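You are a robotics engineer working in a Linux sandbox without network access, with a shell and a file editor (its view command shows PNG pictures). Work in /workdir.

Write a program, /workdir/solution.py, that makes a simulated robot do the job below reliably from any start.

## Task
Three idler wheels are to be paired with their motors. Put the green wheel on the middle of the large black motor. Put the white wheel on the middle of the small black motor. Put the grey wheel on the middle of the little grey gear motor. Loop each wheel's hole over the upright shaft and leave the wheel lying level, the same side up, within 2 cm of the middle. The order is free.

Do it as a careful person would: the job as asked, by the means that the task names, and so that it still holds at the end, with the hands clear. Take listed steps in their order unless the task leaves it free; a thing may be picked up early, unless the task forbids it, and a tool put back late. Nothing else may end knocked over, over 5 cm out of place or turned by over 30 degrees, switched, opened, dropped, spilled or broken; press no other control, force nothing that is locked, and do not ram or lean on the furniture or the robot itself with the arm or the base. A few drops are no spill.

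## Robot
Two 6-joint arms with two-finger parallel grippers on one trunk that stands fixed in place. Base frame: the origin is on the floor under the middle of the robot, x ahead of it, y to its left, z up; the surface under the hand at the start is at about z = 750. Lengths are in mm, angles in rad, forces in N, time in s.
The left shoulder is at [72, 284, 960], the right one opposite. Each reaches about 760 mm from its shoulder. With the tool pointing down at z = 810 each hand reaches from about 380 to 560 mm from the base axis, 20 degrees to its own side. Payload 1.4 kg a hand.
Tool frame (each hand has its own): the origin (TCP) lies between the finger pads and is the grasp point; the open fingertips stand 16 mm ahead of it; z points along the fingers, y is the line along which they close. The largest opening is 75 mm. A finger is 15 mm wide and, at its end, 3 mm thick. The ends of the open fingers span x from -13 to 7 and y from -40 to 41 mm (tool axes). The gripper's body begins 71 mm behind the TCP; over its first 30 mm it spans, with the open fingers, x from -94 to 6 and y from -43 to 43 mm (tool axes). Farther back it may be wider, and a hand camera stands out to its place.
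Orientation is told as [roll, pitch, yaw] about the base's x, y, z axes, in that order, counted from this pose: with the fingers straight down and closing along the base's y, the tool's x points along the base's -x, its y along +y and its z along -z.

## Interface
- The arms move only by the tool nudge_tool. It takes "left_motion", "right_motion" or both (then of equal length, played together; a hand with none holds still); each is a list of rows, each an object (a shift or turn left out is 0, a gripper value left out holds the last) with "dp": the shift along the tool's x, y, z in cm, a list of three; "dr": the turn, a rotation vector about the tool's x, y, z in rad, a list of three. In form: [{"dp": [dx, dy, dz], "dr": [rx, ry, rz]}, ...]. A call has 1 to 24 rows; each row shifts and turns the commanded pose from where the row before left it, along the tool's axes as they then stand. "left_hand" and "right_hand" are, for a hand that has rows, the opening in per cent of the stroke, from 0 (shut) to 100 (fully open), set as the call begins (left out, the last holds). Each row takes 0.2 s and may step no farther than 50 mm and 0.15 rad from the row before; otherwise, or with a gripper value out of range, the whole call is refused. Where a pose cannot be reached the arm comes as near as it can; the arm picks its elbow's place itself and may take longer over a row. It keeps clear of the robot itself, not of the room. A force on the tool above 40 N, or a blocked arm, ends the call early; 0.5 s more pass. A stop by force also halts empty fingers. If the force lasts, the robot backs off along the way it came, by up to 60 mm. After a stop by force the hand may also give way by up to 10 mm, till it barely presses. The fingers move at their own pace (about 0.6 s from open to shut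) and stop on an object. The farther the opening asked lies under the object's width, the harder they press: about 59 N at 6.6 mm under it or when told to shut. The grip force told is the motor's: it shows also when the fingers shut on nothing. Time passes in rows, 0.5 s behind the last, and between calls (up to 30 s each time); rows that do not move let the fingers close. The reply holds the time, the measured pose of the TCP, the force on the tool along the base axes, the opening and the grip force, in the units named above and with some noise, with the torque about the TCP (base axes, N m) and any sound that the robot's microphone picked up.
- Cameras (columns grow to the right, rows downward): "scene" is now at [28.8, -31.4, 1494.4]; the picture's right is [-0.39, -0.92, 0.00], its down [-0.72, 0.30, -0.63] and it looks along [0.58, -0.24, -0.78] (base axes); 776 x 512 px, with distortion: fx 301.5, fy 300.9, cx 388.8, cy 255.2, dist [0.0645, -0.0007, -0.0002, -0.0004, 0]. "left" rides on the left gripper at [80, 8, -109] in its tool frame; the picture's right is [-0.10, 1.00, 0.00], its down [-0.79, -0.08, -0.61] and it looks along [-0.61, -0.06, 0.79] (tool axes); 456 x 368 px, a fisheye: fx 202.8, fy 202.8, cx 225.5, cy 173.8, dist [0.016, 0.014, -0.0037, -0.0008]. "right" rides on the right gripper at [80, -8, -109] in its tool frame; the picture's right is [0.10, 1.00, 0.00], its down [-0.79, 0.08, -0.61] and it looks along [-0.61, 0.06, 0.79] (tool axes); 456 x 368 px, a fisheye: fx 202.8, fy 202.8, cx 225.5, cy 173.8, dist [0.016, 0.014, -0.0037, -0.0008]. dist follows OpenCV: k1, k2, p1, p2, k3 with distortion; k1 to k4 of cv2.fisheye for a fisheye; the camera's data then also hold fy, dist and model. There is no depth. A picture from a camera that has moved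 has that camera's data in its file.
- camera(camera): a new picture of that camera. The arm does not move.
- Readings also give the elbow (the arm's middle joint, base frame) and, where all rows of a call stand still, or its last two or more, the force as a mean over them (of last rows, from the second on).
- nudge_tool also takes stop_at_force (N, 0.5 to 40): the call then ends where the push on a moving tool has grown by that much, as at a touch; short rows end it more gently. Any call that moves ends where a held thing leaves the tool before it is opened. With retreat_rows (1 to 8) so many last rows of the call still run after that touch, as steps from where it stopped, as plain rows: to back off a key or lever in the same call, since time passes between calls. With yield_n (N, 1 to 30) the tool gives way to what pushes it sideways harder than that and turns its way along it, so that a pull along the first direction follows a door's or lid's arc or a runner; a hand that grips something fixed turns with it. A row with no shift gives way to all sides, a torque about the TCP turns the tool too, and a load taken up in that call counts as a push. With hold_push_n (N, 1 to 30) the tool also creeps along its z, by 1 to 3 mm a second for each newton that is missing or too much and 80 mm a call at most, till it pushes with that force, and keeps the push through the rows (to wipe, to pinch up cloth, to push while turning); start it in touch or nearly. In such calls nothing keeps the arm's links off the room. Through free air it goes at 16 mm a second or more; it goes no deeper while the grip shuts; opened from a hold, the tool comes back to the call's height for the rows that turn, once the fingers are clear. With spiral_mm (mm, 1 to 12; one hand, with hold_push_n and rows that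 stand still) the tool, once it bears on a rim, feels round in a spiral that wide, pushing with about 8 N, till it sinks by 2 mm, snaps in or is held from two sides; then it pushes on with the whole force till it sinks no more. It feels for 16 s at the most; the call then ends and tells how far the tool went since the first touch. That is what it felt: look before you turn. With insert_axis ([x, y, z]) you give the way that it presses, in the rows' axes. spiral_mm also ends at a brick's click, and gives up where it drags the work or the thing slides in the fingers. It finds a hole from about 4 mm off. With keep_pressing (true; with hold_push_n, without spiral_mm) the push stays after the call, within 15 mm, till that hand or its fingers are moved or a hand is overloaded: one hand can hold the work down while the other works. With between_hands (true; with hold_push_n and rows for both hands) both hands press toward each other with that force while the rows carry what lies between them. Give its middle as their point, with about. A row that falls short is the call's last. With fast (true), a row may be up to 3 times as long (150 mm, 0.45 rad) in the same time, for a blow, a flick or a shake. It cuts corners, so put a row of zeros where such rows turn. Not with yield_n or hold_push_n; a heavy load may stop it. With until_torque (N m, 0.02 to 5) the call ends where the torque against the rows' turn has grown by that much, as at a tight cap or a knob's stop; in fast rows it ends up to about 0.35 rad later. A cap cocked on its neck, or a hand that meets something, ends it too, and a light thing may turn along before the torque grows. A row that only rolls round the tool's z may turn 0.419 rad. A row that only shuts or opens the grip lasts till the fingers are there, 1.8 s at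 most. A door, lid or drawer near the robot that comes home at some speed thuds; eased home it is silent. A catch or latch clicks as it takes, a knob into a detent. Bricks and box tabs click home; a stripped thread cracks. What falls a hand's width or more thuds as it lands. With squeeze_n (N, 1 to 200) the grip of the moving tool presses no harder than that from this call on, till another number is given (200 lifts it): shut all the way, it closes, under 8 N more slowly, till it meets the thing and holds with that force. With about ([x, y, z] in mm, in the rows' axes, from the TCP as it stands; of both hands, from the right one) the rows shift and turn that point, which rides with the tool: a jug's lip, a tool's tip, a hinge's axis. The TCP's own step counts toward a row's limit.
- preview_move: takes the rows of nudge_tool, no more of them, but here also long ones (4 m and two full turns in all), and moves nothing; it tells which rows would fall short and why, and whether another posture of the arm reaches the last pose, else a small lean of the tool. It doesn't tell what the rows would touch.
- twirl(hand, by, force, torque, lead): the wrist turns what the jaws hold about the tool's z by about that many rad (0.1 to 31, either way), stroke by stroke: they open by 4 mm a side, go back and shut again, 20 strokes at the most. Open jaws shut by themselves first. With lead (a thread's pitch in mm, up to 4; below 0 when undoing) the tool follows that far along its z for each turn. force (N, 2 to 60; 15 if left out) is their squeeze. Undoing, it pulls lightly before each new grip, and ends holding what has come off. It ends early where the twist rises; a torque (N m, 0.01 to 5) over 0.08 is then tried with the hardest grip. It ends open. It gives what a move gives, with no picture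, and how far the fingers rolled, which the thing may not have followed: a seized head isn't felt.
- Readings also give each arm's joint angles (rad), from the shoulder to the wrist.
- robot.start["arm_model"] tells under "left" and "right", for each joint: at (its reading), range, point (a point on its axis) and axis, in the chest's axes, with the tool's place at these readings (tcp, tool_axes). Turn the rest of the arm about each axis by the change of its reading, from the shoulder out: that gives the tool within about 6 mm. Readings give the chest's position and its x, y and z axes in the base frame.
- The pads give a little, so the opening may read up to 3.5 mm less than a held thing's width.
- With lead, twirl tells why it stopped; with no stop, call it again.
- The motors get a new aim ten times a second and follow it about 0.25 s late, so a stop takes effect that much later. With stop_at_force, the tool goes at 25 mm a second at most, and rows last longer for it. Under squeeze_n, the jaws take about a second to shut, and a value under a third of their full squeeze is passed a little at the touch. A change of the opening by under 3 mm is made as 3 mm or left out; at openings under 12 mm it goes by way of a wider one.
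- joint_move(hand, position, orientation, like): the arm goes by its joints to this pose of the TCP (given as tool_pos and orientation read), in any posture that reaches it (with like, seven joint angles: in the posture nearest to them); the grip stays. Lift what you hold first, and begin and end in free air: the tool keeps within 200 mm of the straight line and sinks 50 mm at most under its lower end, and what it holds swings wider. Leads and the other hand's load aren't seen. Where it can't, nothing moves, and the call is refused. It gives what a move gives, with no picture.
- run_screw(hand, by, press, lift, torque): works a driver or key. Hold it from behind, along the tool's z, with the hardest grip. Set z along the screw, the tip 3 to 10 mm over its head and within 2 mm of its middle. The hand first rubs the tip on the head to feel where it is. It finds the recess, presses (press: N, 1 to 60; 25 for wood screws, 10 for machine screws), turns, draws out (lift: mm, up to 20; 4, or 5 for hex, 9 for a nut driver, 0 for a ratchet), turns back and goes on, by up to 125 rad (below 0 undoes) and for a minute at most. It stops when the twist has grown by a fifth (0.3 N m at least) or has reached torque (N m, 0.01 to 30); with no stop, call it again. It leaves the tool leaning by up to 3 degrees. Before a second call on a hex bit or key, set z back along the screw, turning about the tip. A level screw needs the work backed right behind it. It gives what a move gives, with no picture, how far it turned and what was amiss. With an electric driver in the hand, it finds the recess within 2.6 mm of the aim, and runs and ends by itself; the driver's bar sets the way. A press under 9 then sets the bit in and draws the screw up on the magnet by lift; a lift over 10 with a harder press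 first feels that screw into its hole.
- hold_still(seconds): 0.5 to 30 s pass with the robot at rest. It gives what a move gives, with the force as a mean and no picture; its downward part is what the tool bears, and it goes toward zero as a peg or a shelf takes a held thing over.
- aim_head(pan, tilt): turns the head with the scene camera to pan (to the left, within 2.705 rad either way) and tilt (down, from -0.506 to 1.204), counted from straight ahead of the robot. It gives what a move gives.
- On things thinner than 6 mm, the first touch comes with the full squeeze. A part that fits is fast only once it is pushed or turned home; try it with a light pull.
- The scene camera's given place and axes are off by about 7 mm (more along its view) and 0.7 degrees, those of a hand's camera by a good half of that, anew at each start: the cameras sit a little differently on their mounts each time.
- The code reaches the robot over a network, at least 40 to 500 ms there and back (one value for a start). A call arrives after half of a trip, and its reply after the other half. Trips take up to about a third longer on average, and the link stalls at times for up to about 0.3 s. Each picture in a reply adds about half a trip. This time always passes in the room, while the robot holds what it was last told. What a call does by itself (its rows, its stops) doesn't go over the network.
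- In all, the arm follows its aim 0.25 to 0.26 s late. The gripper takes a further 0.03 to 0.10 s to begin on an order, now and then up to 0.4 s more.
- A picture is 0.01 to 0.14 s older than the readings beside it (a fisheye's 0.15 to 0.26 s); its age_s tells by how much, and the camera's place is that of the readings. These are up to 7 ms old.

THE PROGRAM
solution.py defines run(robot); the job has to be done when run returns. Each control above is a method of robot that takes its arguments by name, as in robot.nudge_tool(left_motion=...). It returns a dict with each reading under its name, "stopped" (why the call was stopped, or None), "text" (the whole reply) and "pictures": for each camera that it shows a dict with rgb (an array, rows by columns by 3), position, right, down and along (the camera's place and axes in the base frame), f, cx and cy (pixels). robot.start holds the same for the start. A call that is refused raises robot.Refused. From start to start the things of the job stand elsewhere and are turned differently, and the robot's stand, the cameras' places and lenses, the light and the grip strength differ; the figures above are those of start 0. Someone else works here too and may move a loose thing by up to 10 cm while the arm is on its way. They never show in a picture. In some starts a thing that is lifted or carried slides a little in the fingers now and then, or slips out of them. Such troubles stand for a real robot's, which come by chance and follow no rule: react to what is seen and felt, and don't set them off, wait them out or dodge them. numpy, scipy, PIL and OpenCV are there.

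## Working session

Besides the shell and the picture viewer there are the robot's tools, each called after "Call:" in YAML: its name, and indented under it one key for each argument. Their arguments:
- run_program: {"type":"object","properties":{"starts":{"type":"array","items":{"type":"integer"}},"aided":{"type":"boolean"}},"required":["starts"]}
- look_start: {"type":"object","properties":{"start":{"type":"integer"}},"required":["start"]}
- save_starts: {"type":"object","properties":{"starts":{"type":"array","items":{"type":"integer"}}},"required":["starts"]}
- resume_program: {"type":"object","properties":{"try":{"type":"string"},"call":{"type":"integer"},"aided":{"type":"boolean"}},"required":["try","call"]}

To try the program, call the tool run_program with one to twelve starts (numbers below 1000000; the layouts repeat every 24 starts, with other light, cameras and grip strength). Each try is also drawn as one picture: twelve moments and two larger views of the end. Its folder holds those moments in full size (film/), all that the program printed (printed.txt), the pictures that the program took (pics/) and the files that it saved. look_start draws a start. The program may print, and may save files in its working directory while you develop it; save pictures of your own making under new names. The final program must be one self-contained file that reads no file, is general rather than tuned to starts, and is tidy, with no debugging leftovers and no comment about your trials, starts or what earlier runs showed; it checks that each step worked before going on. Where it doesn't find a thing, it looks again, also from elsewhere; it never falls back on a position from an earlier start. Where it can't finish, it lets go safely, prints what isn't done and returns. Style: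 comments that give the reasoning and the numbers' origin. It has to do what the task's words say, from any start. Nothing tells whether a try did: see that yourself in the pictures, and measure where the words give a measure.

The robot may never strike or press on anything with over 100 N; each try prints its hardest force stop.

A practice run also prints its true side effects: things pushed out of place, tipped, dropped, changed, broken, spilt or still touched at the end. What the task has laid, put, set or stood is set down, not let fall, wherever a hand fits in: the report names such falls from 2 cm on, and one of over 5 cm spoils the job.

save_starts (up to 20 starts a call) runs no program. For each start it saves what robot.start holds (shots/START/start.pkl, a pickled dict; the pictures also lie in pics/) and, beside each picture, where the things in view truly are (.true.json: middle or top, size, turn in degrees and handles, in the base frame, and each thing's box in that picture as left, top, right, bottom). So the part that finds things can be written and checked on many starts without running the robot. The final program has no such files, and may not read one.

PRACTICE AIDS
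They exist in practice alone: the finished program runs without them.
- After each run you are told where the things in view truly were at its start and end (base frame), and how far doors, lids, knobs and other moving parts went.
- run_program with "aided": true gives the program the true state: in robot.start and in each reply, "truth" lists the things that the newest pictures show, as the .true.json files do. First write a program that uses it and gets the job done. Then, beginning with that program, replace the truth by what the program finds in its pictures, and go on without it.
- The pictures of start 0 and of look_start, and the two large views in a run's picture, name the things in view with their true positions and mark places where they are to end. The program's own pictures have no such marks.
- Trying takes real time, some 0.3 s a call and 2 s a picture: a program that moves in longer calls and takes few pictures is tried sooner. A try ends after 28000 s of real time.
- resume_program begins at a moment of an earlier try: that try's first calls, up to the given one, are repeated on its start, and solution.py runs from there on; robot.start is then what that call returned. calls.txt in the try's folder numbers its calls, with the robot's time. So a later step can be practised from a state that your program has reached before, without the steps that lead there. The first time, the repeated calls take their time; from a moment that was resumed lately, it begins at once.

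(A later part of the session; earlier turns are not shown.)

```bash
        red, green, blue = cv2.split(np.log(rgb + 6))
        self.colours = np.dstack([blue - red, green - (red + blue) / 2, green])
        smooth = cv2.GaussianBlur(np.log(rgb + 25), (0, 0), 1.0)
        dx, dy = cv2.Sobel(smooth, -1, 1, 0) / 8, cv2.Sobel(smooth, -1, 0, 1) / 8
        self.slopes = np.dstack([(dx * dx).sum(2), 2 * (dx * dy).sum(2), (dy * dy).sum(2)])

    def project(self, points):
        """Pixels of points in the base frame, by OpenCV's lens models."""
        x, y, z = np.moveaxis((points - self.camera.t) @ self.camera.R, -1, 0)
        if self.fisheye:
            radius = np.hypot(x, y) + 1e-9
            angle = np.arctan2(radius, z)
            gain = angle / radius * np.polyval([*self.distortion[::-1], 1], angle ** 2)
            u, v = x * gain, y * gain
        else:
            k1, k2, p1, p2, k3 = self.distortion
            x, y = x / np.maximum(z, 1), y / np.maximum(z, 1)
            r2 = np.minimum(x * x + y * y, 9)  # far outside, the polynomial would fold back
            gain = np.polyval([k3, k2, k1, 1], r2)
            u = x * gain + 2 * p1 * x * y + p2 * (r2 + 2 * x * x)
            v = y * gain + 2 * p2 * x * y + p1 * (r2 + 2 * y * y)
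        return np.stack([u, v], -1) * self.focal + self.centre

    def pixel_rates(self, points):
        """How each point's pixel changes with its x, y and z."""
        pixels, step = self.project(points), 0.01
        changes = [self.project(points + step * axis) - pixels for axis in np.eye(3)]
        return np.stack(changes, -1) / step

    def shows(self, pixels):
        rows, columns = self.hidden.shape
        u, v = np.moveaxis(np.round(pixels).astype(int), -1, 0)
        inside = (u > 3) & (u < columns - 4) & (v > 3) & (v < rows - 4)
        return inside & (self.hidden[v.clip(0, rows - 1), u.clip(0, columns - 1)] == 0)

    def hide(self, part, pose):
        """Leave out of later searches what a part covers, and its blurred rim."""
        corners = np.vstack([at_height(prism.corners, z)
                             for prism in part.prisms for z in (prism.bottom, prism.top)])
        hull = cv2.convexHull(np.round(self.project(pose @ corners)).astype(np.int32))
        cv2.fillConvexPoly(self.hidden, hull, 1)
        cv2.polylines(self.hidden, [hull], True, 1, 5)

    def dark_tip(self, root, tip):
        """The pixel at the end of a dark finger that should run from root to
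        tip, or None where the background is too dark to tell."""
        root, tip = self.project(root), self.project(tip)
        corner = np.round((root + tip) / 2).astype(int) - 40
        window = self.light[corner[1]:corner[1] + 81, corner[0]:corner[0] + 81, 0]
        dark, bright = np.percentile(window, [12, 70])  # the finger fills about a quarter
        labels = cv2.connectedComponents(np.uint8(window < 0.8 * dark + 0.2 * bright))[1]
        label = labels[tuple(np.round(root - corner).astype(int)[::-1])]
        pixels = np.argwhere(labels == label)[:, ::-1] + corner
        pixels = pixels[length(pixels - tip) < 24]
        if label == 0 or bright < 4 * dark or len(pixels) == 0:
            return None
        forward = (tip - root) / length(tip - root)
        behind = (pixels @ forward).max() - pixels @ forward
        if (behind < 4).sum() > 26:  # the end is about 4 pixels wide; more is something else
            return None
        return pixels[behind < 1.5].mean(0) + 2 * forward  # blur rounds the end off

    # -- fitting a part's outline

    def outline(self, part, pose, spacing):
        """Visible outline points, `spacing` pixels apart, with their pixels,
        normals and weights."""
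        pixel_size = length(pose.t - self.camera.t) / self.focal[0]
        points, directions = part.outline(pose.inverse() @ self.camera.t, spacing * pixel_size)
        points = pose @ points
        pixels = self.project(points)
        along = (self.project(points + 0.1 * directions @ pose.R.T) - pixels) / 0.1
        normals = np.c_[along[:, 1], -along[:, 0]] / length(along)[:, None]
        weights = np.minimum(length(along) * pixel_size, 1)  # foreshortened edges count less
        seen = self.shows(pixels)
        return points[seen], pixels[seen], normals[seen], weights[seen]

    def slide(self, part, pose, reach):
        """Shift the outline by up to `reach` pixels onto the best edges;
        returns how well these run along it, and the shifted pose."""
        points, pixels, normals, weights = self.outline(part, pose, 2.0)
        if len(points) < 10:
            return -1.0, pose
        shifts = np.mgrid[-reach:reach + 1, -reach:reach + 1].reshape(2, -1).T
        u, v = np.moveaxis(np.round(pixels).astype(int) + shifts[:, None], -1, 0)
        rows, columns = self.hidden.shape
        slopes = self.slopes[v.clip(0, rows - 1), u.clip(0, columns - 1)]
        across = (slopes * np.c_[normals[:, 0] ** 2, normals.prod(1), normals[:, 1] ** 2]).sum(-1)
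        total = slopes[..., 0] + slopes[..., 2]
        grain = 0.04  # slopes of the wood and of the sensor's noise stay under this
        scores = (2 * across - total) / (total + grain ** 2) @ weights / weights.sum()
        shift = np.linalg.pinv(self.pixel_rates(points.mean(0))) @ shifts[scores.argmax()]
        return scores.max(), pose.shifted(shift)

    def nearest_edges(self, pixels, normals, reach):
        """Offset and contrast of the best edge along each normal."""
        steps = np.arange(-reach - 1, reach + 1.01, 0.5)
        lines = pixels[:, None] + steps[:, None] * normals[:, None]
        sideways = 0.7 * np.c_[-normals[:, 1], normals[:, 0]][:, None]
        profiles = sum(cv2.remap(self.light, np.float32(line), None, cv2.INTER_CUBIC,
                                 borderMode=cv2.BORDER_REPLICATE)
                       for line in (lines - sideways, lines + sideways)) / 2
        slope = length(profiles[:, 2:] - profiles[:, :-2])
        before, here, after = slope[:, :-2], slope[:, 1:-1], slope[:, 2:]
        contrast = here / (length(profiles[:, 2:-2]) + 0.02) * ((here > before) & (here >= after))
        # A parabola through three slopes puts the edge between the steps.
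        peak = steps[2:-2] + 0.25 * (before - after) / np.minimum(before - 2 * here + after, -1e-9)
        nearness = np.exp(-0.5 * (steps[2:-2] / (0.6 * reach)) ** 2)
        best = np.arange(len(pixels)), (contrast * nearness).argmax(1)
        return np.where(contrast[best] > 0, peak[best], 0), contrast[best]

    def fit(self, part, guess, height_doubt=None, tilt_doubt=None, yaw_doubt=0.3):
        """Fit the pose to the edges by robust least squares; the doubts tell
        how far it may well be from the guess."""
        height_doubt, tilt_doubt = height_doubt or self.height_doubt, tilt_doubt or self.tilt_doubt
        prior = np.array([100, 100, height_doubt, tilt_doubt, tilt_doubt, yaw_doubt]) ** -2.0
        pose = guess
        for reach in (3, 3, 2, 2, 1.5, 1.5):
            points, pixels, normals, weights = self.outline(part, pose, 1.3)
            if len(points) < 15:
                return Sighting(pose, 0.0)
            offsets, contrast = self.nearest_edges(pixels, normals, reach)
            rates = np.einsum("ni,nij->nj", normals, self.pixel_rates(points))
            rates = np.c_[rates, np.cross(points - pose.t, rates) @ pose.R]
            back = np.r_[guess.t - pose.t, turn_vector(pose.R.T @ guess.R)]
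            trust, misses = weights * contrast ** 2 / (contrast ** 2 + 0.12 ** 2), offsets
            for _ in range(4):
                weighted = rates.T * trust / (1 + (4 * misses / reach) ** 2)
                step = np.linalg.solve(weighted @ rates + np.diag(prior),
                                       weighted @ offsets + prior * back)
                misses = offsets - rates @ step
            pose = Pose(pose.R @ turn(step[3:]), pose.t + step[:3])
        on_edge = (np.abs(misses) < 0.7) & (contrast > 0.08)
        return Sighting(pose, weights[on_edge].sum() / weights.sum())

    def follow(self, part, guess, reach, **doubts):
        """Find again a part that is within `reach` pixels of the guess."""
        return self.fit(part, self.slide(part, guess, reach)[1], **doubts)

    # -- searching the bench

    def from_above(self, grid, height):
        """The grid's colours at a height, against the bench round each cell,
        with which cells are seen and which show bare bench."""
        pixels = np.float32(self.project(at_height(grid.xy, BENCH + height)))
        colours, seen = cv2.remap(self.colours, pixels, None, cv2.INTER_LINEAR), self.shows(pixels)
        # The bench is the reddest of the wide surfaces, and fills much of the grid.
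        samples = colours[seen] if seen.any() else colours[0]
        colours -= np.median(samples[samples[:, 0] <= np.median(samples[:, 0])], 0)
        # Grey things are bluer than the wood by 0.4; shadows are less dark than black parts.
        bare = (seen & (cv2.blur(colours[..., 0], (2, 2)) < 0.22)
                & (np.abs(colours[..., 1]) < 0.25) & (colours[..., 2] > -0.8))
        window = (61, 61)  # twice a wheel's width
        weight = cv2.blur(np.float32(bare), window)[..., None] + 1e-3
        return colours - cv2.blur(colours * bare[..., None], window) / weight, seen, bare

    def likely_places(self, part, grid, lift):
        """The best cells where the part's top face shows with bench all round
        it, as (score, place)."""
        inner, outer, height = part.face
        colours, seen, bare_above = self.from_above(grid, height + lift)
        bare_below = self.from_above(grid, 0)[2]
        match = seen * np.exp(-0.5 * (((colours - part.colour) / part.spread) ** 2).sum(-1))

        def share(values, ring):
            """The mean over what is seen of a ring round each cell, if that is most of it."""
            total, count = (cv2.filter2D(np.float32(v), -1, ring) for v in (values, seen))
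            return total / np.maximum(count, 0.7)

        # Beyond the part the bench shows at the face's height, before it at the foot's.
        bare = seen & (bare_above | bare_below)
        score = (share(match, grid.ring(inner, outer))
                 * share(bare, grid.ring(part.radius + 4, part.radius + 7)))
        peaks = (score == cv2.dilate(score, np.ones((11, 11)))) & (score > 0.1)
        return sorted(zip(score[peaks], grid.xy[peaks]), key=lambda peak: -peak[0])[:4]

    def right_way_round(self, part, sighting):
        """Seen along its hub's offset, the gear motor has nearly the same
        outline when turned half round; its plug tells the two apart."""
        def merit(seen):
            plug, can = (cv2.getRectSubPix(self.colours[..., 0], (3, 3), pixel.tolist()).mean()
                         for pixel in self.project(seen.pose @ [part.plug, part.seat * UP]))
            return seen.quality + 0.4 * np.clip(plug - can - 0.2, 0, 0.6)

        turned = sighting.pose @ Pose(turn(np.pi * UP))
        return max(sighting, self.follow(part, turned, 2), key=merit)

    def find(self, part, grid, lift=0.0):
        """All sightings of a part on the grid, `lift` above the bench, as
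        (score, pose) with the best first."""
        depths, reach = ((0.9, 1.0, 1.1), 6) if self.fisheye else ((1.0,), 2)
        found = []
        for score, place in self.likely_places(part, grid, lift):
            sight = at_height(place, BENCH + lift + part.face[2]) - self.camera.t
            guesses = [Pose(turn(yaw * UP), self.camera.t + depth * sight - part.face[2] * UP)
                       for yaw in part.yaws for depth in depths]
            slid = sorted((self.slide(part, g, reach) for g in guesses), key=lambda s: -s[0])
            best = max((self.fit(part, pose) for _, pose in slid[:3]), key=lambda s: s.quality)
            if part.plug:
                best = self.right_way_round(part, best)
            found.append((score * best.quality ** 2, best.pose))
        return sorted(found, key=lambda find: -find[0])
E
cat > src/b_arm.py <<'E'


# ---------------------------------------------------------------------- arms

TOOL_DOWN = np.diag([-1.0, 1.0, -1.0])  # the tool's axes at orientation zero
FINGER_CORNER = np.array([7.0, 0.0, 16.0])  # lowest point of a leaning hand
# The tallest shaft is 66 mm; the rest is for the arm's sag, lag and misreading.
CARRY_HEIGHT = 110.0
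SWING_RADIUS = 320.0  # an arm swings drawn in, short of the tall things on the bench
MOST_ROWS = 24  # in one call


def heading_frame(place, heading, up=UP):
    """A frame on the bench with x along the heading; `up` is the bench's
    normal as the arm's readings have it."""
    return Pose(turn_onto(UP, up) @ turn(heading * UP), place)


def nose_up(angle):
    """The turn in a heading frame that raises its x axis."""
    return Pose(turn([0, -angle, 0]))


def grip_pose(pitch):
    """The tool in the heading frame of a wheel that it grips by the rim.

    The fingers lean forward by `pitch`, with their corners 1.5 mm over the
    bench. The middle of the 15 mm wide pads is then up to 7.5 mm ahead of
    the corners, and right over them when they lean by 0.8.
    """
    axes = nose_up(pitch).R @ TOOL_DOWN
    return Pose(axes, [-7.5 * (1 - pitch / 0.8), 0, 1.5] - axes @ FINGER_CORNER)


class Arm:
    """One arm with its gripper and camera."""

    def __init__(self, robot, side):
        self.robot, self.side, self.readings = robot, side, robot.start
        self.mount = self.tool.inverse() @ robot.start["pictures"][side]["position"]
        self.mount_errors = []
        model = robot.start["arm_model"][side]
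        chest = Pose(np.array(robot.start["chest axes"]).T, robot.start["chest position"])
        self.movable = np.ptp(model["range"], axis=1) > 0.1  # one listed joint is fixed
        self.home, self.ranges, points, axes = (
            np.array(model[key])[self.movable] for key in ("at", "range", "point", "axis"))
        self.points, self.axes = chest @ points, axes @ chest.R.T / length(axes)[:, None]
        self.home_tool = chest @ Pose(np.array(model["tool_axes"]).T, model["tcp"])
        self.shoulder = self.points[0, :2]  # the first joint turns about the vertical

    @property
    def tool(self):
        axes = Rotation.from_euler("xyz", self.readings[self.side + "_orientation"]).as_matrix()
        return Pose(axes @ TOOL_DOWN, self.readings[self.side + "_tool_pos"])

    @property
    def joints(self):
        return np.array(self.readings[self.side + "_joint angles"])[self.movable]

    @property
    def gap(self):
        return self.readings[self.side + "_finger_gap"]

    @property
    def is_open(self):
        return self.gap > 70  # of 75

    @property
    def holds_wheel(self):
        return 49 < self.gap < 59  # 56 mm wide, less the pads' give

    # -- kinematics

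    def chain(self, joints):
        """The tool's axes and place, and the joints' points and axes, for
        many postures at once."""
        R, t = np.tile(np.eye(3), (len(joints), 1, 1)), np.zeros((len(joints), 3))
        points, axes = [], []
        for point, axis, change in zip(self.points, self.axes, (joints - self.home).T):
            points.append(R @ point + t)
            axes.append(R @ axis)
            step = turn(change[:, None] * axis)
            t, R = t + np.einsum("nij,nj->ni", R, point - step @ point), R @ step
        tool = self.home_tool
        return R @ tool.R, R @ tool.t + t, np.stack(points, 1), np.stack(axes, 1)

    def postures(self, poses):
        """For each pose the joints' points, and by how much the arm could still
        stretch: -1 where it does not get there with 0.08 to spare in every joint."""
        goal_R, goal_t = np.array([p.R for p in poses]), np.array([p.t for p in poses])
        joints = np.tile(self.home, (len(poses), 1))
        lever = 200.0  # weighs turns against shifts
        damping = 50 * np.eye(len(self.home))  # keeps the steps finite at a straight elbow
        for _ in range(30):
            R, t, points, axes = self.chain(joints)
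            miss = np.c_[goal_t - t, lever * turn_vector(goal_R @ R.transpose(0, 2, 1))]
            rates = np.concatenate([np.cross(axes, t[:, None] - points), lever * axes], -1)
            step = np.linalg.solve(rates @ rates.transpose(0, 2, 1) + damping,
                                   rates @ miss[..., None])[..., 0]
            step /= np.maximum(np.abs(step).max(1, keepdims=True) / 0.3, 1)
            joints = np.clip(joints + step, self.ranges[:, 0] + 0.08, self.ranges[:, 1] - 0.08)
        upper_arm, forearm = (np.cross(points[:, i + 1] - points[:, i], axes[:, 1]) for i in (1, 2))
        spare = length(upper_arm) + length(forearm) - length(upper_arm + forearm)
        return points, np.where(length(miss) < 1, spare, -1.0)

    def bearing(self, place):
        x, y = place[:2] - self.shoulder
        return np.arctan2(y, x)

    def round_shoulder(self, pose):
        """Bearing, radius and height of a pose, and its axes without the bearing."""
        bearing = self.bearing(pose.t)
        cylinder = np.array([bearing, apart(pose.t, self.shoulder), pose.t[2]])
        return cylinder, turn(-bearing * UP) @ pose.R

    def from_shoulder(self, cylinder, axes):
        bearing, radius, height = cylinder
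        return Pose(turn(bearing * UP), [*self.shoulder, 0]) @ Pose(axes, [radius, 0, height])

    def drawn_in(self, pose):
        (bearing, radius, height), axes = self.round_shoulder(pose)
        return self.from_shoulder((bearing, min(radius, SWING_RADIUS), height), axes)

    def arc(self, start, goal, step, twist_step=0.12):
        """Poses from start to goal on an arc round the shoulder."""
        first, first_axes = self.round_shoulder(start)
        last, last_axes = self.round_shoulder(goal)
        change, twist = last - first, turn_vector(first_axes.T @ last_axes)
        way = length(change * [max(first[1], last[1]), 1, 1])
        count = int(max(way / step, (length(twist) + abs(change[0])) / twist_step)) + 1
        return [self.from_shoulder(first + change * share, first_axes @ turn(twist * share))
                for share in np.linspace(0, 1, count + 1)[1:]]

    # -- moves

    def rows(self, poses):
        """Rows through poses, counted from where the tool is read to be.

        The command leads the soft arm by its sag and friction, and rows
        counted from the reading keep that lead.
        """
        steps = [before.inverse() @ after for before, after in zip([self.tool] + poses, poses)]
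        return [{"dp": (s.t / 10).tolist(), "dr": turn_vector(s.R).tolist()} for s in steps]

    def can_go(self, poses):
        """Ask the robot, which also knows where the arm would meet its own trunk."""
        path = self.arc(self.tool, self.drawn_in(poses[0]), 150, 0.5) + poses
        reply = self.robot.preview_move(**{self.side + "_motion": self.rows(path)})
        return "fall short" not in reply["text"]

    def send(self, rows, **options):
        for first in range(0, len(rows), MOST_ROWS):
            motion = {self.side + "_motion": rows[first:first + MOST_ROWS]}
            self.readings = self.robot.nudge_tool(**motion, **options)
            if self.readings["stopped"]:
                raise Setback(f"the {self.side} arm was stopped ({self.readings['stopped']})")

    def move(self, goal, step=35.0):
        """Go to a pose; the last row rests, since a picture is 0.26 s old."""
        self.send(self.rows(self.arc(self.tool, goal, step)) + [{}])

    def set_fingers(self, opening, **options):
        """Six rows cover the second that the jaws take, and their delay."""
        self.send([{}] * 6, **{self.side + "_hand": opening}, **options)

    def rise(self, height):
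        """Straight up; friction swallows up to 2 cm, so the rest is made up."""
        for _ in range(3):
            missing = height - self.tool.t[2]
            if missing > 4:
                self.move(self.tool.shifted(missing * UP), 15.0)

    def swing_up(self, height):
        """Lift by the shoulder alone. When all joints turn back, friction frees
        them one by one, and what the tool presses on is dragged sideways."""
        _, _, points, axes = self.chain(self.joints[None])
        point, axis = points[0, 1], axes[0, 1]
        angle = height / np.cross(axis, self.tool.t - point)[2]
        turns = [turn(share * angle * axis) for share in np.linspace(0.2, 1, 5)]
        self.send(self.rows([Pose(R, point - R @ point) @ self.tool for R in turns]) + [{}])

    def withdraw(self):
        """Up and back by the way that the plan has found clear."""
        self.rise(BENCH + 75)
        (bearing, radius, height), axes = self.round_shoulder(self.tool)
        height = max(height, BENCH + CARRY_HEIGHT + 20)
        if radius > SWING_RADIUS + 10:
            back = min((radius - SWING_RADIUS) / 5, 40)  # a stretched arm cannot rise straight
            self.move(self.from_shoulder((bearing, radius - back, height), axes))
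            self.rise(height - 5)
            self.move(self.drawn_in(self.tool))
        self.rise(height - 5)

    def travel(self, goal):
        """Draw in, swing round and reach out again."""
        self.withdraw()
        self.move(self.drawn_in(goal).shifted(10 * UP))
        self.rise(goal.t[2])
        self.move(goal)

    def park(self):
        """Out to its own side, clear of the head's view and the other arm."""
        goal = self.from_shoulder((0.9 * np.sign(self.shoulder[1]), 220, BENCH + 230), TOOL_DOWN)
        if length(goal.t - self.tool.t) > 40:
            self.withdraw()
            self.rise(BENCH + 180)
            self.move(goal)

    # -- the hand's camera

    def look(self):
        """A hand picture, with the camera's place put right by the fingertips.

        The camera sits about 4 mm off its given place, as much as a grip may
        be off. Each picture of the open fingers measures that.
        """
        for _ in range(3):
            picture = Picture(self.robot.camera(camera=self.side)["pictures"][self.side])
            if length(picture.camera.t - self.tool @ self.mount) < 2.5:
                break
            # The arm has crept on since its last reading, so the picture may lag.
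            self.readings = self.robot.hold_still(seconds=0.5)
        if self.is_open:
            self.measure_mount(picture)
        if self.mount_errors:
            picture.camera = picture.camera.shifted(self.tool.R @ np.median(self.mount_errors, 0))
        return picture

    def measure_mount(self, picture):
        """Note the shift of the camera that brings both fingertips to where they show."""
        rates, misses = [], []
        for side in (1, -1):
            tip = self.tool @ (FINGER_CORNER + [0, side * (self.gap / 2 + 0.7), 0])
            seen = picture.dark_tip(self.tool @ [0, side * (self.gap / 2 + 5), -20], tip)
            if seen is None:
                return
            rates.append(picture.pixel_rates(tip) @ self.tool.R)
            misses.append(picture.project(tip) - seen)
        error, residue = np.linalg.lstsq(np.vstack(rates), np.concatenate(misses), rcond=None)[:2]
        if length(error) < 18 and residue.sum() < 6:  # else one tip was mistaken
            self.mount_errors.append(error)
E
cat > src/c_plan.py <<'E'


# ------------------------------------------------------------------ planning

HAND_CAMERA = np.array([80.0, 0.0, -112.0])
# Balls that cover the open hand, as tool x, y, z and radius: fingertips,
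# fingers, body, wrist, the camera's bracket and the camera.
HAND = np.array([[-4, 40, 10, 11], [-4, -40, 10, 11], [-6, 44, -20, 13], [-6, -44, -20, 13],
                 [-14, 42, -52, 20], [-14, -42, -52, 20], [-14, 0, -85, 22],
                 [-50, 25, -90, 28], [-50, -25, -90, 28], [-44, 0, -170, 50],
                 [45, 0, -122, 20], [*HAND_CAMERA, 20]])
FOREARM_RADIUS = 45.0
# The robot keeps a hand camera 195 ahead of the base's axis and 105 from the
# shoulder's; 20 more leave room for corrections.
TRUNK_FRONT, SHOULDER_ROOM = 215.0, 125.0
# Leaning forward lengthens the reach; beyond 0.8 the camera would meet the bench.
PITCHES = np.linspace(0, 0.8, 11)
SIDE_TURNS = np.linspace(-1.75, 1.75, 15)  # of the hand against its arm
# Over a motor the camera has room to spare, and a hole passes a shaft aslant.
TILTS = (0.0, 0.08, 0.16, 0.26)
# An arm that could stretch by less than this is nearly straight and moves in
# jerks; under a fifth of it, it wanders by more than any hole forgives.
EASY_REACH = 35.0


def penalty(shortfall, scale):
    """Costs are squared shortfalls; 1 is a slight drawback, 10 a real risk."""
    return (np.maximum(shortfall, 0) / scale) ** 2


class Stance:
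    """How an arm stands at a part: the fingers' heading, their pitch against
    the wheel, and the wheel's own tilt."""

    def __init__(self, arm, part, place, heading, pitch, tilt=0.0):
        self.arm, self.place, self.cost = arm, place, 0.0
        self.heading, self.pitch, self.tilt = heading, pitch, tilt
        self.frame = heading_frame(at_height(place, BENCH), heading)
        self.grip = nose_up(tilt) @ grip_pose(pitch)
        self.low = self.frame @ self.grip.shifted(part.seat * UP)
        self.above = self.frame @ self.grip.shifted((part.height + 25) * UP)
        self.camera = self.low @ HAND_CAMERA
        # From a little way back the place lies well inside the hand's picture.
        back = min(70 * (pitch + tilt), max(self.camera[0] - TRUNK_FRONT, 0))
        self.look = self.frame @ self.grip.shifted([-back, 0, CARRY_HEIGHT])

    @functools.cached_property
    def in_reach(self):
        return self.arm.can_go([self.look, self.above, self.low])


class Bench:
    """What is known of the bench: the parts' places and what else stands there."""

    def __init__(self):
        self.reach = Grid((500, 0), 340, 700)  # all that the arms can get at
        self.grid = Grid((680, 0), 520, 900)  # with what the head sees behind them
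        self.places, self.finished, self.failed = {}, set(), []
        self.eye = self.to_edge = self.to_clutter = self.to_tall = self.short_of_tall = None

    def note(self, part, pose):
        self.places[part] = at_height(pose.t, BENCH)

    def failures_at(self, place):
        return [stance for stance in self.failed if apart(stance.place, place) < 30]

    def map_obstacles(self, picture):
        """Distances to whatever is not bench in a head picture with the parts hidden."""
        def distance_to(mask):
            return cv2.distanceTransform(np.uint8(mask == 0), cv2.DIST_L2, 5) * Grid.CELL

        _, seen, bare = picture.from_above(self.grid, 0)
        # Before the bench begins, the floor and the robot itself show.
        begun = np.maximum.accumulate(cv2.erode(np.uint8(bare), np.ones((7, 7))), 0) > 0
        taken = np.uint8(seen & ~bare & begun)
        self.to_edge = distance_to(~begun)
        self.to_clutter = distance_to(cv2.morphologyEx(taken, cv2.MORPH_OPEN, np.ones((3, 3))))
        # One picture gives no heights: what is wider than 45 mm counts as
        # tall, with all that hangs on to it.
        taken = cv2.morphologyEx(taken, cv2.MORPH_CLOSE, np.ones((3, 3)))
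        disc = cv2.getStructuringElement(cv2.MORPH_ELLIPSE, (23, 23))
        bulk = cv2.morphologyEx(taken, cv2.MORPH_OPEN, disc)
        labels = cv2.connectedComponents(taken)[1]
        tall = np.isin(labels, labels[bulk > 0])
        bulk = tall & (cv2.dilate(bulk, disc) > 0)  # with the corners that the disc has cut off
        self.to_tall = distance_to(tall) - distance_to(~tall)
        # A tall thing begins at its nearest foot, and may overhang that by a
        # hand's length to either side: 25 sectors of 0.01 rad.
        self.eye = picture.camera.t
        rays = self.grid.xy - self.eye[:2]
        sectors = np.round((np.arctan2(rays[..., 1], rays[..., 0]) + np.pi) / 0.01).astype(int)
        feet = np.full(sectors.max() + 1, 2000.0)
        np.minimum.at(feet, sectors[bulk], length(rays[bulk]))
        self.short_of_tall = minimum_filter1d(feet, 51)[sectors] - length(rays)

    def crowding(self, balls, radii, ignored):
        """The cost of how near rows of balls come to the things on the bench.

        The arm may be 20 mm from where it is read; the tall things, which are
        known only roughly, get 35.
        """
        cost = 0.0
        for part, place in self.places.items():
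            if part not in ignored:
                beside = apart(balls, place) - part.radius
                above = balls[..., 2] - place[2] - part.height
                gap = np.where((beside > 0) & (above > 0),
                               np.hypot(beside, above), np.maximum(beside, above))
                cost = cost + penalty(20 - (gap - radii).min(1), 7)
        # A ball is free if it stays short of the tall things, if the head sees
        # bare bench behind it, or if it is over bare bench and too low for an overhang.
        stretch = (BENCH - self.eye[2]) / (balls[..., 2] - self.eye[2])
        behind = self.eye + (balls - self.eye) * stretch[..., None]
        overhang = np.maximum(balls[..., 2] - BENCH - 50, 0)
        gap = np.max([self.grid.read(self.short_of_tall, balls),
                      self.grid.read(self.to_tall, behind) / stretch,
                      self.grid.read(self.to_tall, balls) - overhang], 0)
        return cost + penalty(35 - (gap - radii).min(1), 15)

    def risks(self, arm, poses, ignored):
        """For each pose of an arm, its cost by what is near, and the reach to spare."""
        joints, spare = arm.postures(poses)
        hand = np.array([pose @ HAND[:, :3] for pose in poses])
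        forearm = np.stack([joints[:, 3], 0.7 * joints[:, 3] + 0.3 * joints[:, 2]], 1)
        radii = np.r_[HAND[:, 3], FOREARM_RADIUS, FOREARM_RADIUS]
        camera = hand[:, -1]
        cost = (self.crowding(np.concatenate([hand, forearm], 1), radii, ignored)
                + penalty(45 - (camera[:, 2] - BENCH), 10)
                + penalty(TRUNK_FRONT - camera[:, 0], 12)
                + penalty(SHOULDER_ROOM - apart(camera, arm.shoulder), 12))
        return cost, spare

    def stances(self, arm, part, place, pitches, ignored):
        """The ways to grip a wheel at a place, or to bring one to a motor
        there, cheapest first."""
        is_motor = part not in MOTOR_OF
        tight = is_motor and part.play < 2  # a thick hub asks for a smooth arm and a level wheel
        bearing, failures = arm.bearing(place), self.failures_at(place)
        options = [Stance(arm, part, place, bearing + side_turn, pitch, tilt)
                   for side_turn in SIDE_TURNS for pitch in pitches
                   for tilt in (TILTS if is_motor else [0.0])]
        way_in = zip(*[(arm.drawn_in(s.look), s.look, s.above, s.low) for s in options])
        costs, spares = zip(*(self.risks(arm, poses, ignored) for poses in way_in))
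        cost, spare = np.max(costs, 0), np.min(spares, 0)
        cost += penalty(EASY_REACH - spare, 14) + tight * penalty(90 - spare, 40)
        # The camera's line of sight has to be free, too.
        camera = np.array([[s.camera] for s in options])
        sight = camera + (at_height(place, BENCH + 5) - camera) * [[0.4], [0.6]]
        cost += 0.5 * self.crowding(sight, 5.0, ignored)
        if not is_motor:
            # The fingertips have to get down to the bench; a big thing would stop them.
            fingertips = np.array([s.low @ HAND[:2, :3] for s in options])
            cost += penalty(14 - self.grid.read(self.to_clutter, fingertips).min(1), 7)
            cost += penalty(24 - self.grid.read(self.to_tall, fingertips).min(1), 4)
        for stance, risk in zip(options, cost):
            # Leaning by 0.6, the camera sees the motor under the wheel.
            lean = (stance.pitch + stance.tilt - 0.6) / (0.35 if is_motor else 1.0)
            side_turn = (stance.heading - bearing) / 0.7
            tilt = stance.tilt / (0.08 if tight else 0.13)
            tried = sum(s.arm is arm and abs(s.heading - stance.heading) < 0.3 for s in failures)
            stance.cost = risk + lean ** 2 + side_turn ** 2 + tilt ** 2 + 4 * tried
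        usable = [stance for stance, room in zip(options, spare) if room > EASY_REACH / 5]
        return sorted(usable, key=lambda stance: stance.cost)

    def plans(self, arms, wheel):
        """Ways to get a wheel on, as (cost, wheel, stance to pick, stance to put).

        Where no one grip suits both places, the wheel is first laid down where
        either arm gets at it well; such a plan has no stance to put.
        """
        def stances_at(part):
            return [stance for arm in arms for stance
                    in self.stances(arm, part, self.places[part], PITCHES, {wheel, part})]

        picks, puts = stances_at(wheel), stances_at(MOTOR_OF[wheel])
        plans = [(pick.cost + put.cost, wheel, pick, put) for pick in picks for put in puts
                 if put.arm is pick.arm and put.pitch == pick.pitch]
        if puts:
            detour = 8 + min(put.cost for put in puts)
            plans += [(pick.cost + detour, wheel, pick, None) for pick in picks]
        return plans

    def free_spot(self, arm, wheel, pitch):
        """A stance for laying a wheel on bare bench, if possible before the robot's middle."""
        spots = self.reach.xy[::15, ::15].reshape(-1, 2)
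        room = np.min([self.grid.read(self.to_clutter, spots), self.grid.read(self.to_edge, spots)]
                      + [apart(spots, place) - part.radius
                         for part, place in self.places.items() if part is not wheel], 0)
        free = spots[room > 60]  # the open fingers, and the arm's misreading
        for spot in sorted(free, key=lambda spot: length(spot - [420, 0]))[:40]:
            for stance in self.stances(arm, wheel, spot, [pitch], {wheel})[:1]:
                if stance.cost < 4 and stance.in_reach:
                    return stance
        return None
E
cat > src/d_job.py <<'E'


# ------------------------------------------------------------------- the job

# A score of Picture.find is the product of four shares; 0.7 in each makes a find.
FOUND = 0.25
MOVED = 140  # how far off a moved thing may show: 10 cm and the cameras' errors
# Pixels that a part may stray in a hand picture over a long move, and over a short step.
FAR, NEAR = 14, 8
HEAD_VIEWS = ((0.0, 0.9), (0.45, 0.85), (-0.45, 0.85))  # pan and tilt
SQUEEZE = 45.0  # N; holds a wheel firmly against a push on its hole


def track(picture, part, pose, reach, **doubts):
    """A part's pose near where it just was; at least half its outline has to show."""
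    seen = picture.follow(part, pose, reach, **doubts)
    if seen.quality < 0.5:
        raise OutOfSight(part)
    return seen.pose


class Job:
    def __init__(self, robot):
        self.robot, self.bench = robot, Bench()
        self.arms = [Arm(robot, "left"), Arm(robot, "right")]
        # The wheel that is held, the stance it was taken at, and its pose in the tool's frame.
        self.wheel = self.taken_at = self.grip = None
        self.stance = None  # the one that an arm has last gone to

    # -- finding the parts

    def head_picture(self, view=None):
        if view:
            self.robot.aim_head(pan=view[0], tilt=view[1])
            self.robot.hold_still(seconds=0.5)  # a picture is older than the readings
        return Picture(self.robot.camera(camera="scene")["pictures"]["scene"])

    def further_views(self):
        """Pictures from elsewhere: the head turned, then from above with each hand."""
        for view in HEAD_VIEWS[1:] + HEAD_VIEWS[:1]:
            yield self.head_picture(view)
        for arm in self.arms:
            for bearing in np.sign(arm.shoulder[1]) * np.array([0.2, -0.3, -0.8]):
                lookout = bearing, SWING_RADIUS, BENCH + 200
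                arm.travel(arm.from_shoulder(lookout, grip_pose(0.25).R))
                yield arm.look()
            arm.park()

    def loose_parts(self):
        return [part for part in PARTS if part not in self.bench.finished]

    def missing_parts(self):
        return [part for part in PARTS if part not in self.bench.places]

    def spot(self, picture, parts, least=FOUND):
        """Poses of those parts that a picture shows; no two parts may share a place."""
        finds = [(score, part, pose) for part in parts
                 for score, pose in picture.find(part, self.bench.reach) if score > least]
        taken = [self.bench.places[part] for part in self.bench.finished]
        poses = {}
        for _, part, pose in sorted(finds, key=lambda find: -find[0]):
            if part not in poses and all(apart(pose.t, place) > 35 for place in taken):
                poses[part] = pose
                taken.append(pose.t)
        return poses

    def note_all(self, picture, parts, least=FOUND):
        poses = self.spot(picture, parts, least)
        for part, pose in poses.items():
            self.bench.note(part, pose)
        return poses

    def park(self):
        for arm in self.arms:
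            arm.park()

    def survey(self):
        """Map the bench with the head; look further for what it does not show."""
        self.park()
        overview = self.head_picture(HEAD_VIEWS[0])
        self.check_finished(overview)
        poses = self.note_all(overview, self.loose_parts())
        if self.missing_parts():
            self.map_obstacles(overview, poses)
            for picture in self.further_views():
                self.note_all(picture, self.missing_parts())
                if not self.missing_parts():
                    break
            # A faint sighting is worth going to, as the hand checks it before it acts.
            self.note_all(overview, self.missing_parts(), FOUND / 2)
            self.robot.aim_head(pan=HEAD_VIEWS[0][0], tilt=HEAD_VIEWS[0][1])
            self.park()
        self.map_obstacles(overview, poses)

    def map_obstacles(self, picture, poses):
        for part, place in self.bench.places.items():
            picture.hide(part, poses.get(part, Pose(np.eye(3), place)))
        self.bench.map_obstacles(picture)

    def check_finished(self, picture):
        """Follow the finished pairs, and reopen one that has come apart."""
        bench = self.bench
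        for wheel, motor in MOTOR_OF.items():
            if wheel not in bench.finished:
                continue
            seen = [pose.t for score, pose in picture.find(wheel, bench.reach, motor.seat)
                    if score > FOUND / 2]
            if any(apart(place, bench.places[wheel]) < 20 for place in seen):
                continue
            if any(score > FOUND for score, _ in picture.find(motor, bench.reach)):
                print(f"The {wheel.name} is no longer on the {motor.name}.")
                bench.finished -= {wheel, motor}
                del bench.places[wheel], bench.places[motor]
            elif seen:
                bench.places[wheel], bench.places[motor] = seen[0], at_height(seen[0], BENCH)

    def find_near(self, picture, part, stance):
        """The part's pose in a hand picture, if it still stands at the stance."""
        found = picture.find(part, Grid(stance.place, MOVED, MOVED))
        # Six degrees of misreading and the head's own error come to 45 mm; it
        # may be more where a part keeps seeming moved.
        doubt = 45 + 20 * len(self.bench.failures_at(stance.place))
        for score, pose in found:
            # Where the head saw it, half the score will do.
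            if apart(pose.t, stance.place) < doubt and score > max(FOUND, found[0][0]) / 2:
                return pose
        if found and found[0][0] > FOUND:
            print(f"The {part.name} is not where it was mapped.")
            self.bench.note(part, found[0][1])
        else:
            del self.bench.places[part]
        return None

    def others_moved(self, ignored):
        """Look with the head whether the parts round about still stand as mapped."""
        moved, places = False, self.bench.places
        mapped = [part for part in self.loose_parts() if part in places]
        for part, pose in self.spot(self.head_picture(), mapped).items():
            if part is not ignored and 30 < apart(pose.t, places[part]) < MOVED:
                print(f"The {part.name} is not where it was mapped.")
                self.bench.note(part, pose)
                moved = True
        return moved

    # -- taking a wheel

    def go_to(self, stance):
        self.stance = stance
        stance.arm.travel(stance.look)

    def reach_round(self, wheel, stance, pose):
        """Lower the open fingers to both sides of the wheel; returns its pose."""
        arm, held_up = stance.arm, 0.0

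        def gripping(height):
            frame = heading_frame(pose.t, stance.heading, pose.up)
            return frame @ stance.grip.shifted(height * UP)

        # Short steps at the end: the arm follows each only to a few millimetres.
        for count, (height, step) in enumerate([(50, 25), (20, 12), (6, 8)] + [(0, 5)] * 5):
            arm.move(gripping(height), step)
            pose = track(arm.look(), wheel, pose, FAR)
            ahead, aside, above = (arm.tool.t - gripping(0).t) @ turn(stance.heading * UP)
            TRACE(pick=[ahead, aside, above])
            # The pads are 15 mm wide, the rim 12 high, the jaws 19 wider than the wheel.
            slack = 1.0 if count < 5 else 1.6
            if abs(ahead) < 3 * slack and abs(aside) < 7 and above < 2.5 * slack:
                return pose
            if height < wheel.height:
                held_up += above - height
            if held_up > 16:  # more than friction explains: a finger stands on something
                break
        raise Setback(f"the fingers did not get round the {wheel.name}")

    def pick(self, wheel, stance):
        arm = stance.arm
        self.go_to(stance)
        pose = self.find_near(arm.look(), wheel, stance)
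        if pose is None or self.others_moved(wheel):
            raise Setback(f"the bench has changed on the way to the {wheel.name}")
        pose = self.reach_round(wheel, stance, pose)
        self.wheel, self.taken_at, self.grip = wheel, stance, arm.tool.inverse() @ pose
        self.grip.t[1] = 0  # the jaws bring it to their middle
        del self.bench.places[wheel]
        arm.set_fingers(0, squeeze_n=SQUEEZE)
        self.look_at_load(arm)

    def look_at_load(self, arm):
        """A hand picture with the held wheel measured anew, as it may slide, and hidden."""
        if not arm.holds_wheel:
            raise Setback(f"the {self.wheel.name} is not in the fingers")
        picture = arm.look()
        pose = track(picture, self.wheel, arm.tool @ self.grip, FAR, tilt_doubt=0.15)
        self.grip = arm.tool.inverse() @ pose
        TRACE(grip=self.grip.t, up=self.grip.up * 100, gap=arm.gap)
        picture.hide(self.wheel, pose)
        return picture

    def holding_at(self, stance, place, up):
        """The tool's pose that has the held wheel's hole at a place, lying as planned."""
        forward = np.cross([0, 1, 0], self.grip.up)
        forward /= length(forward)
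        held = Pose(np.c_[forward, np.cross(self.grip.up, forward), self.grip.up], self.grip.t)
        return heading_frame(place, stance.heading, up) @ nose_up(stance.tilt) @ held.inverse()

    # -- putting it on its motor

    def carry_to(self, motor, stance):
        """Bring the wheel before its motor, wherever that now stands;
        returns the stance and the motor's pose."""
        arm, bench = stance.arm, self.bench
        dearest = max(12, stance.cost + 5)  # beyond this, a new grip is the safer way
        for _ in range(4):
            self.go_to(stance)
            pose = self.find_near(self.look_at_load(arm), motor, stance)
            if pose is None:
                bench.failed.append(stance)
            elif not self.others_moved(motor):
                return stance, pose
            if motor not in bench.places:
                arm.withdraw()
                if not (self.note_all(self.head_picture(), [motor])
                        or self.note_all(self.look_at_load(arm), [motor])):
                    break
            options = bench.stances(arm, motor, bench.places[motor], [stance.pitch], {motor})
            stance = next((s for s in options if s.cost < dearest and s.in_reach), None)
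            if stance is None:
                break
        raise Setback(f"the {motor.name} is not to be reached with this grip")

    def at_ease(self, motor, stance, pose):
        """The hand may find a motor 2 cm farther off than planned; more tilt
        then keeps the elbow bent, as far as the camera has room."""
        tilted = [Stance(stance.arm, motor, stance.place, stance.heading, stance.pitch, tilt)
                  for tilt in TILTS if tilt > stance.tilt]
        options = [stance] + [s for s in tilted if s.camera[2] > BENCH + 35]
        tip = pose @ [motor.shaft_x, 0, motor.height]
        spare = stance.arm.postures([self.holding_at(s, tip, pose.up) for s in options])[1]
        TRACE(spare=spare)
        return options[np.argmax(np.minimum(spare, EASY_REACH))]

    def lower(self, motor, stance, pose, aim):
        """Bring the wheel down the shaft's line, shifted by `aim`, in short steps.

        Returns whether it has reached its seat, and the motor's pose. The force
        reading is too rough for this; a touch shows in that the wheel stays
        behind the command, which presses with about 1.5 N for each millimetre.
        """
        arm, side = stance.arm, turn(stance.heading * UP)[:, 1]
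        # A tilted wheel meets the motor's edge before its hole is down.
        down_at = 1.0 + 0.55 * motor.radius * stance.tilt
        pressed, waits, expected = 0.0, 0, 0.0
        for _ in range(30):
            way = pose @ [motor.shaft_x, 0, motor.seat] + aim - (arm.tool @ self.grip).t
            to_seat = -way @ pose.up
            to_tip = to_seat - (motor.height - motor.seat)
            aside = way + to_seat * pose.up
            at_seat = to_seat < down_at + 4
            touching = at_seat or -4 < to_tip < 2
            pressed = max(pressed + to_seat - expected, 0) if to_tip < 2 else 0.0
            TRACE(aim=length(aim), over=to_tip, left=to_seat, aside=(aside - aim) @ turn(stance.heading * UP), pressed=pressed)
            # 10 N are firm enough at tip or seat; between them friction may take more.
            if to_seat < down_at or pressed > (6.5 if touching else 16):
                return at_seat and length(aside) < 2 * BORE, pose
            # A sideways move in touch would drag the motor along.
            shift = np.zeros(3) if touching else 0.7 * aside
            if to_tip > 9:
                down = min(to_tip - 5, 7)
                # The first joint sticks most; it is eased into line while there is room.
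                if to_tip < 24 and abs(aside @ side) > 0.45 * motor.play and waits < 8:
                    down, waits = 0.5, waits + 1
                    shift += 0.4 * np.sign(aside @ side) * side
            elif to_tip > 2 and length(aside) > 0.7 * motor.play:
                down = 1.5  # always downward, so that no joint has to turn back
            elif to_tip > -4:
                down = max(to_tip, 0) + 3.5
            else:
                down = min(to_seat + 1, 10)
            arm.move(arm.tool.shifted(shift - down * pose.up), 5)
            expected = to_seat - down
            # Close up the wheel hides much of the motor, so earlier pictures have more say.
            tilt_doubt, yaw_doubt = (0.05, 0.3) if to_tip > 22 else (0.01, 0.03)
            pose = track(self.look_at_load(arm), motor, pose, NEAR,
                         height_doubt=1.0, tilt_doubt=tilt_doubt, yaw_doubt=yaw_doubt)
        return False, pose

    def thread(self, motor, stance, pose):
        """Get the wheel over the shaft and onto its seat; returns the motor's pose."""
        arm, stance = stance.arm, self.at_ease(motor, stance, pose)
        inward = -turn(arm.bearing(pose.t) * UP)[:, 0]
        # Pressing lets the soft arm slide outward by a millimetre or two, so it aims short.
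        for short in (1.1, 1.9, 0.4, 1.1, 0.0):
            for height, step in ((45, 20), (28, 10)):
                over_shaft = pose @ [motor.shaft_x, 0, motor.height + height]
                arm.move(self.holding_at(stance, over_shaft, pose.up), step)
                pose = track(self.look_at_load(arm), motor, pose, FAR)
            seated, pose = self.lower(motor, stance, pose, short * inward)
            if seated:
                return pose
            arm.swing_up(45)
        raise Setback(f"the {self.wheel.name} did not go over the shaft")

    def bring_on(self, motor, stance):
        """Carry and thread, and go after a motor that is moved meanwhile; returns its pose."""
        for _ in range(3):
            stance, pose = self.carry_to(motor, stance)
            try:
                return self.thread(motor, stance, pose)
            except Setback as reason:
                if not stance.arm.holds_wheel:
                    return pose  # it has slipped out, perhaps onto its seat
                if not (isinstance(reason, OutOfSight) and reason.part is motor):
                    raise
        raise OutOfSight(motor)

    def let_go(self, arm):
        arm.set_fingers(100)
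        self.wheel = None

    def place(self, wheel, stance):
        """Put the held wheel on its motor, and check from above how it lies."""
        motor, arm, bench = MOTOR_OF[wheel], stance.arm, self.bench
        pose = self.bring_on(motor, stance)
        self.let_go(arm)
        arm.rise(arm.tool.t[2] + 35)
        seat = Pose(pose.R, pose @ [motor.shaft_x, 0, motor.seat])
        lying = seat.inverse() @ track(arm.look(), wheel, seat, FAR, tilt_doubt=0.15)
        TRACE(lying=lying.t, tilt=angle_between(lying.up, UP))
        # The task allows 20 mm, less the hub's offset; on a shaft's tip it would lie 15 higher.
        if length(lying.t[:2]) > 15 or abs(lying.t[2]) > 9 or angle_between(lying.up, UP) > 0.15:
            raise Setback(f"the {wheel.name} does not lie level on the {motor.name}")
        bench.finished |= {wheel, motor}
        bench.places[wheel] = bench.places[motor] + seat.t - pose.t
        print(f"The {wheel.name} lies on the {motor.name}.")

    # -- the whole

    def lay_down(self, arm):
        """Set the held wheel on bare bench, by feel."""
        stance = self.bench.free_spot(arm, self.wheel, self.taken_at.pitch) or self.taken_at
        self.go_to(stance)
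        arm.move(self.holding_at(stance, stance.frame @ (30 * UP), UP), 15)
        # At 16 mm a second, 20 rows cover the 30 mm and the arm's misreading.
        arm.send([{}] * 20, hold_push_n=3, insert_axis=(-UP @ arm.tool.R).tolist())
        self.bench.note(self.wheel, stance.frame)
        self.let_go(arm)

    def free_hands(self):
        for arm in self.arms:
            if self.wheel and arm.holds_wheel:
                self.lay_down(arm)
            elif not arm.is_open:
                self.let_go(arm)

    def next_plan(self):
        """The wheel that is easiest now, with its two stances."""
        bench = self.bench
        plans = [plan for wheel, motor in MOTOR_OF.items()
                 if wheel not in bench.finished and wheel in bench.places and motor in bench.places
                 for plan in bench.plans(self.arms, wheel)]
        for cost, wheel, pick, put in sorted(plans, key=lambda plan: plan[0]):
            # At a cost of 60 the hand would be well inside something.
            if cost < 60 and pick.in_reach and (put is None or put.in_reach):
                return wheel, pick, put
        return None

    def do_round(self):
        """Look the bench over and move one wheel; False when there is none to move."""
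        self.free_hands()
        self.survey()
        plan = self.next_plan()
        if plan is None:
            return False
        wheel, pick, put = plan
        TRACE(wheel=wheel.name, arm=pick.arm.side, pitch=pick.pitch, turns=[s.heading - s.arm.bearing(s.place) for s in (pick, put or pick)], tilt=put.tilt if put else -1, cost=[pick.cost, (put or pick).cost], r=[length(s.place[:2] - s.arm.shoulder) for s in (pick, put or pick)])
        self.pick(wheel, pick)
        if put:
            self.place(wheel, put)
        return True

    def clear_away(self):
        self.free_hands()
        self.park()
        return False

    def repeat(self, step, most):
        """Repeat a step, through setbacks, until it has nothing more to do."""
        for _ in range(most):
            try:
                if not step():
                    return
            except (Setback, self.robot.Refused) as reason:
                print(f"Setback: {reason}.")
                # Whatever went wrong, the next plan should come from another side.
                if self.stance:
                    self.bench.failed.append(self.stance)
                self.stance = None


def run(robot):
    job = Job(robot)
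    # Three rounds and a last look do the job; the others are for setbacks.
    job.repeat(job.do_round, 14)
    if job.loose_parts():  # things may have been moved during the last search
        job.repeat(job.do_round, 4)
    job.repeat(job.clear_away, 3)
    for wheel, motor in MOTOR_OF.items():
        if wheel not in job.bench.finished:
            print(f"Not done: the {wheel.name} is not on the {motor.name}.")
E
cat > dev/final.sh <<'E'
#!/bin/bash
cd /workdir; cat src/a_see.py src/b_arm.py src/c_plan.py src/d_job.py | grep -v '^ *TRACE(' > solution.py
python3 -c "import ast;ast.parse(open('solution.py').read())"; awk 'length>100{print FILENAME": "FNR" "length}' solution.py; wc -l solution.py; python3 -m pyflakes solution.py 2>&1 | head
E
chmod +x dev/final.sh; dev/final.sh
```

```text
1323 solution.py
python3.13: No module named pyflakes
```

```bash
cd /workdir && ls && wc -l src/* solution.py && cat dev/final.sh dev/mk.sh
```

```text
dev
pics
runs
shots
solution.py
src
src_ctx5_before_tidy
start0
   485 src/a_see.py
   241 src/b_arm.py
   194 src/c_plan.py
   409 src/d_job.py
    23 src/z_dev.py
  1323 solution.py
  2675 total
#!/bin/bash
cd /workdir; cat src/a_see.py src/b_arm.py src/c_plan.py src/d_job.py | grep -v '^ *TRACE(' > solution.py
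python3 -c "import ast;ast.parse(open('solution.py').read())"; awk 'length>100{print FILENAME": "FNR" "length}' solution.py; wc -l solution.py; python3 -m pyflakes solution.py 2>&1 | head
#!/bin/bash
cd /workdir; cat src/a_see.py src/b_arm.py src/c_plan.py src/d_job.py $1 src/z_dev.py > solution.py; python3 -c "import ast;ast.parse(open('solution.py').read())"
```

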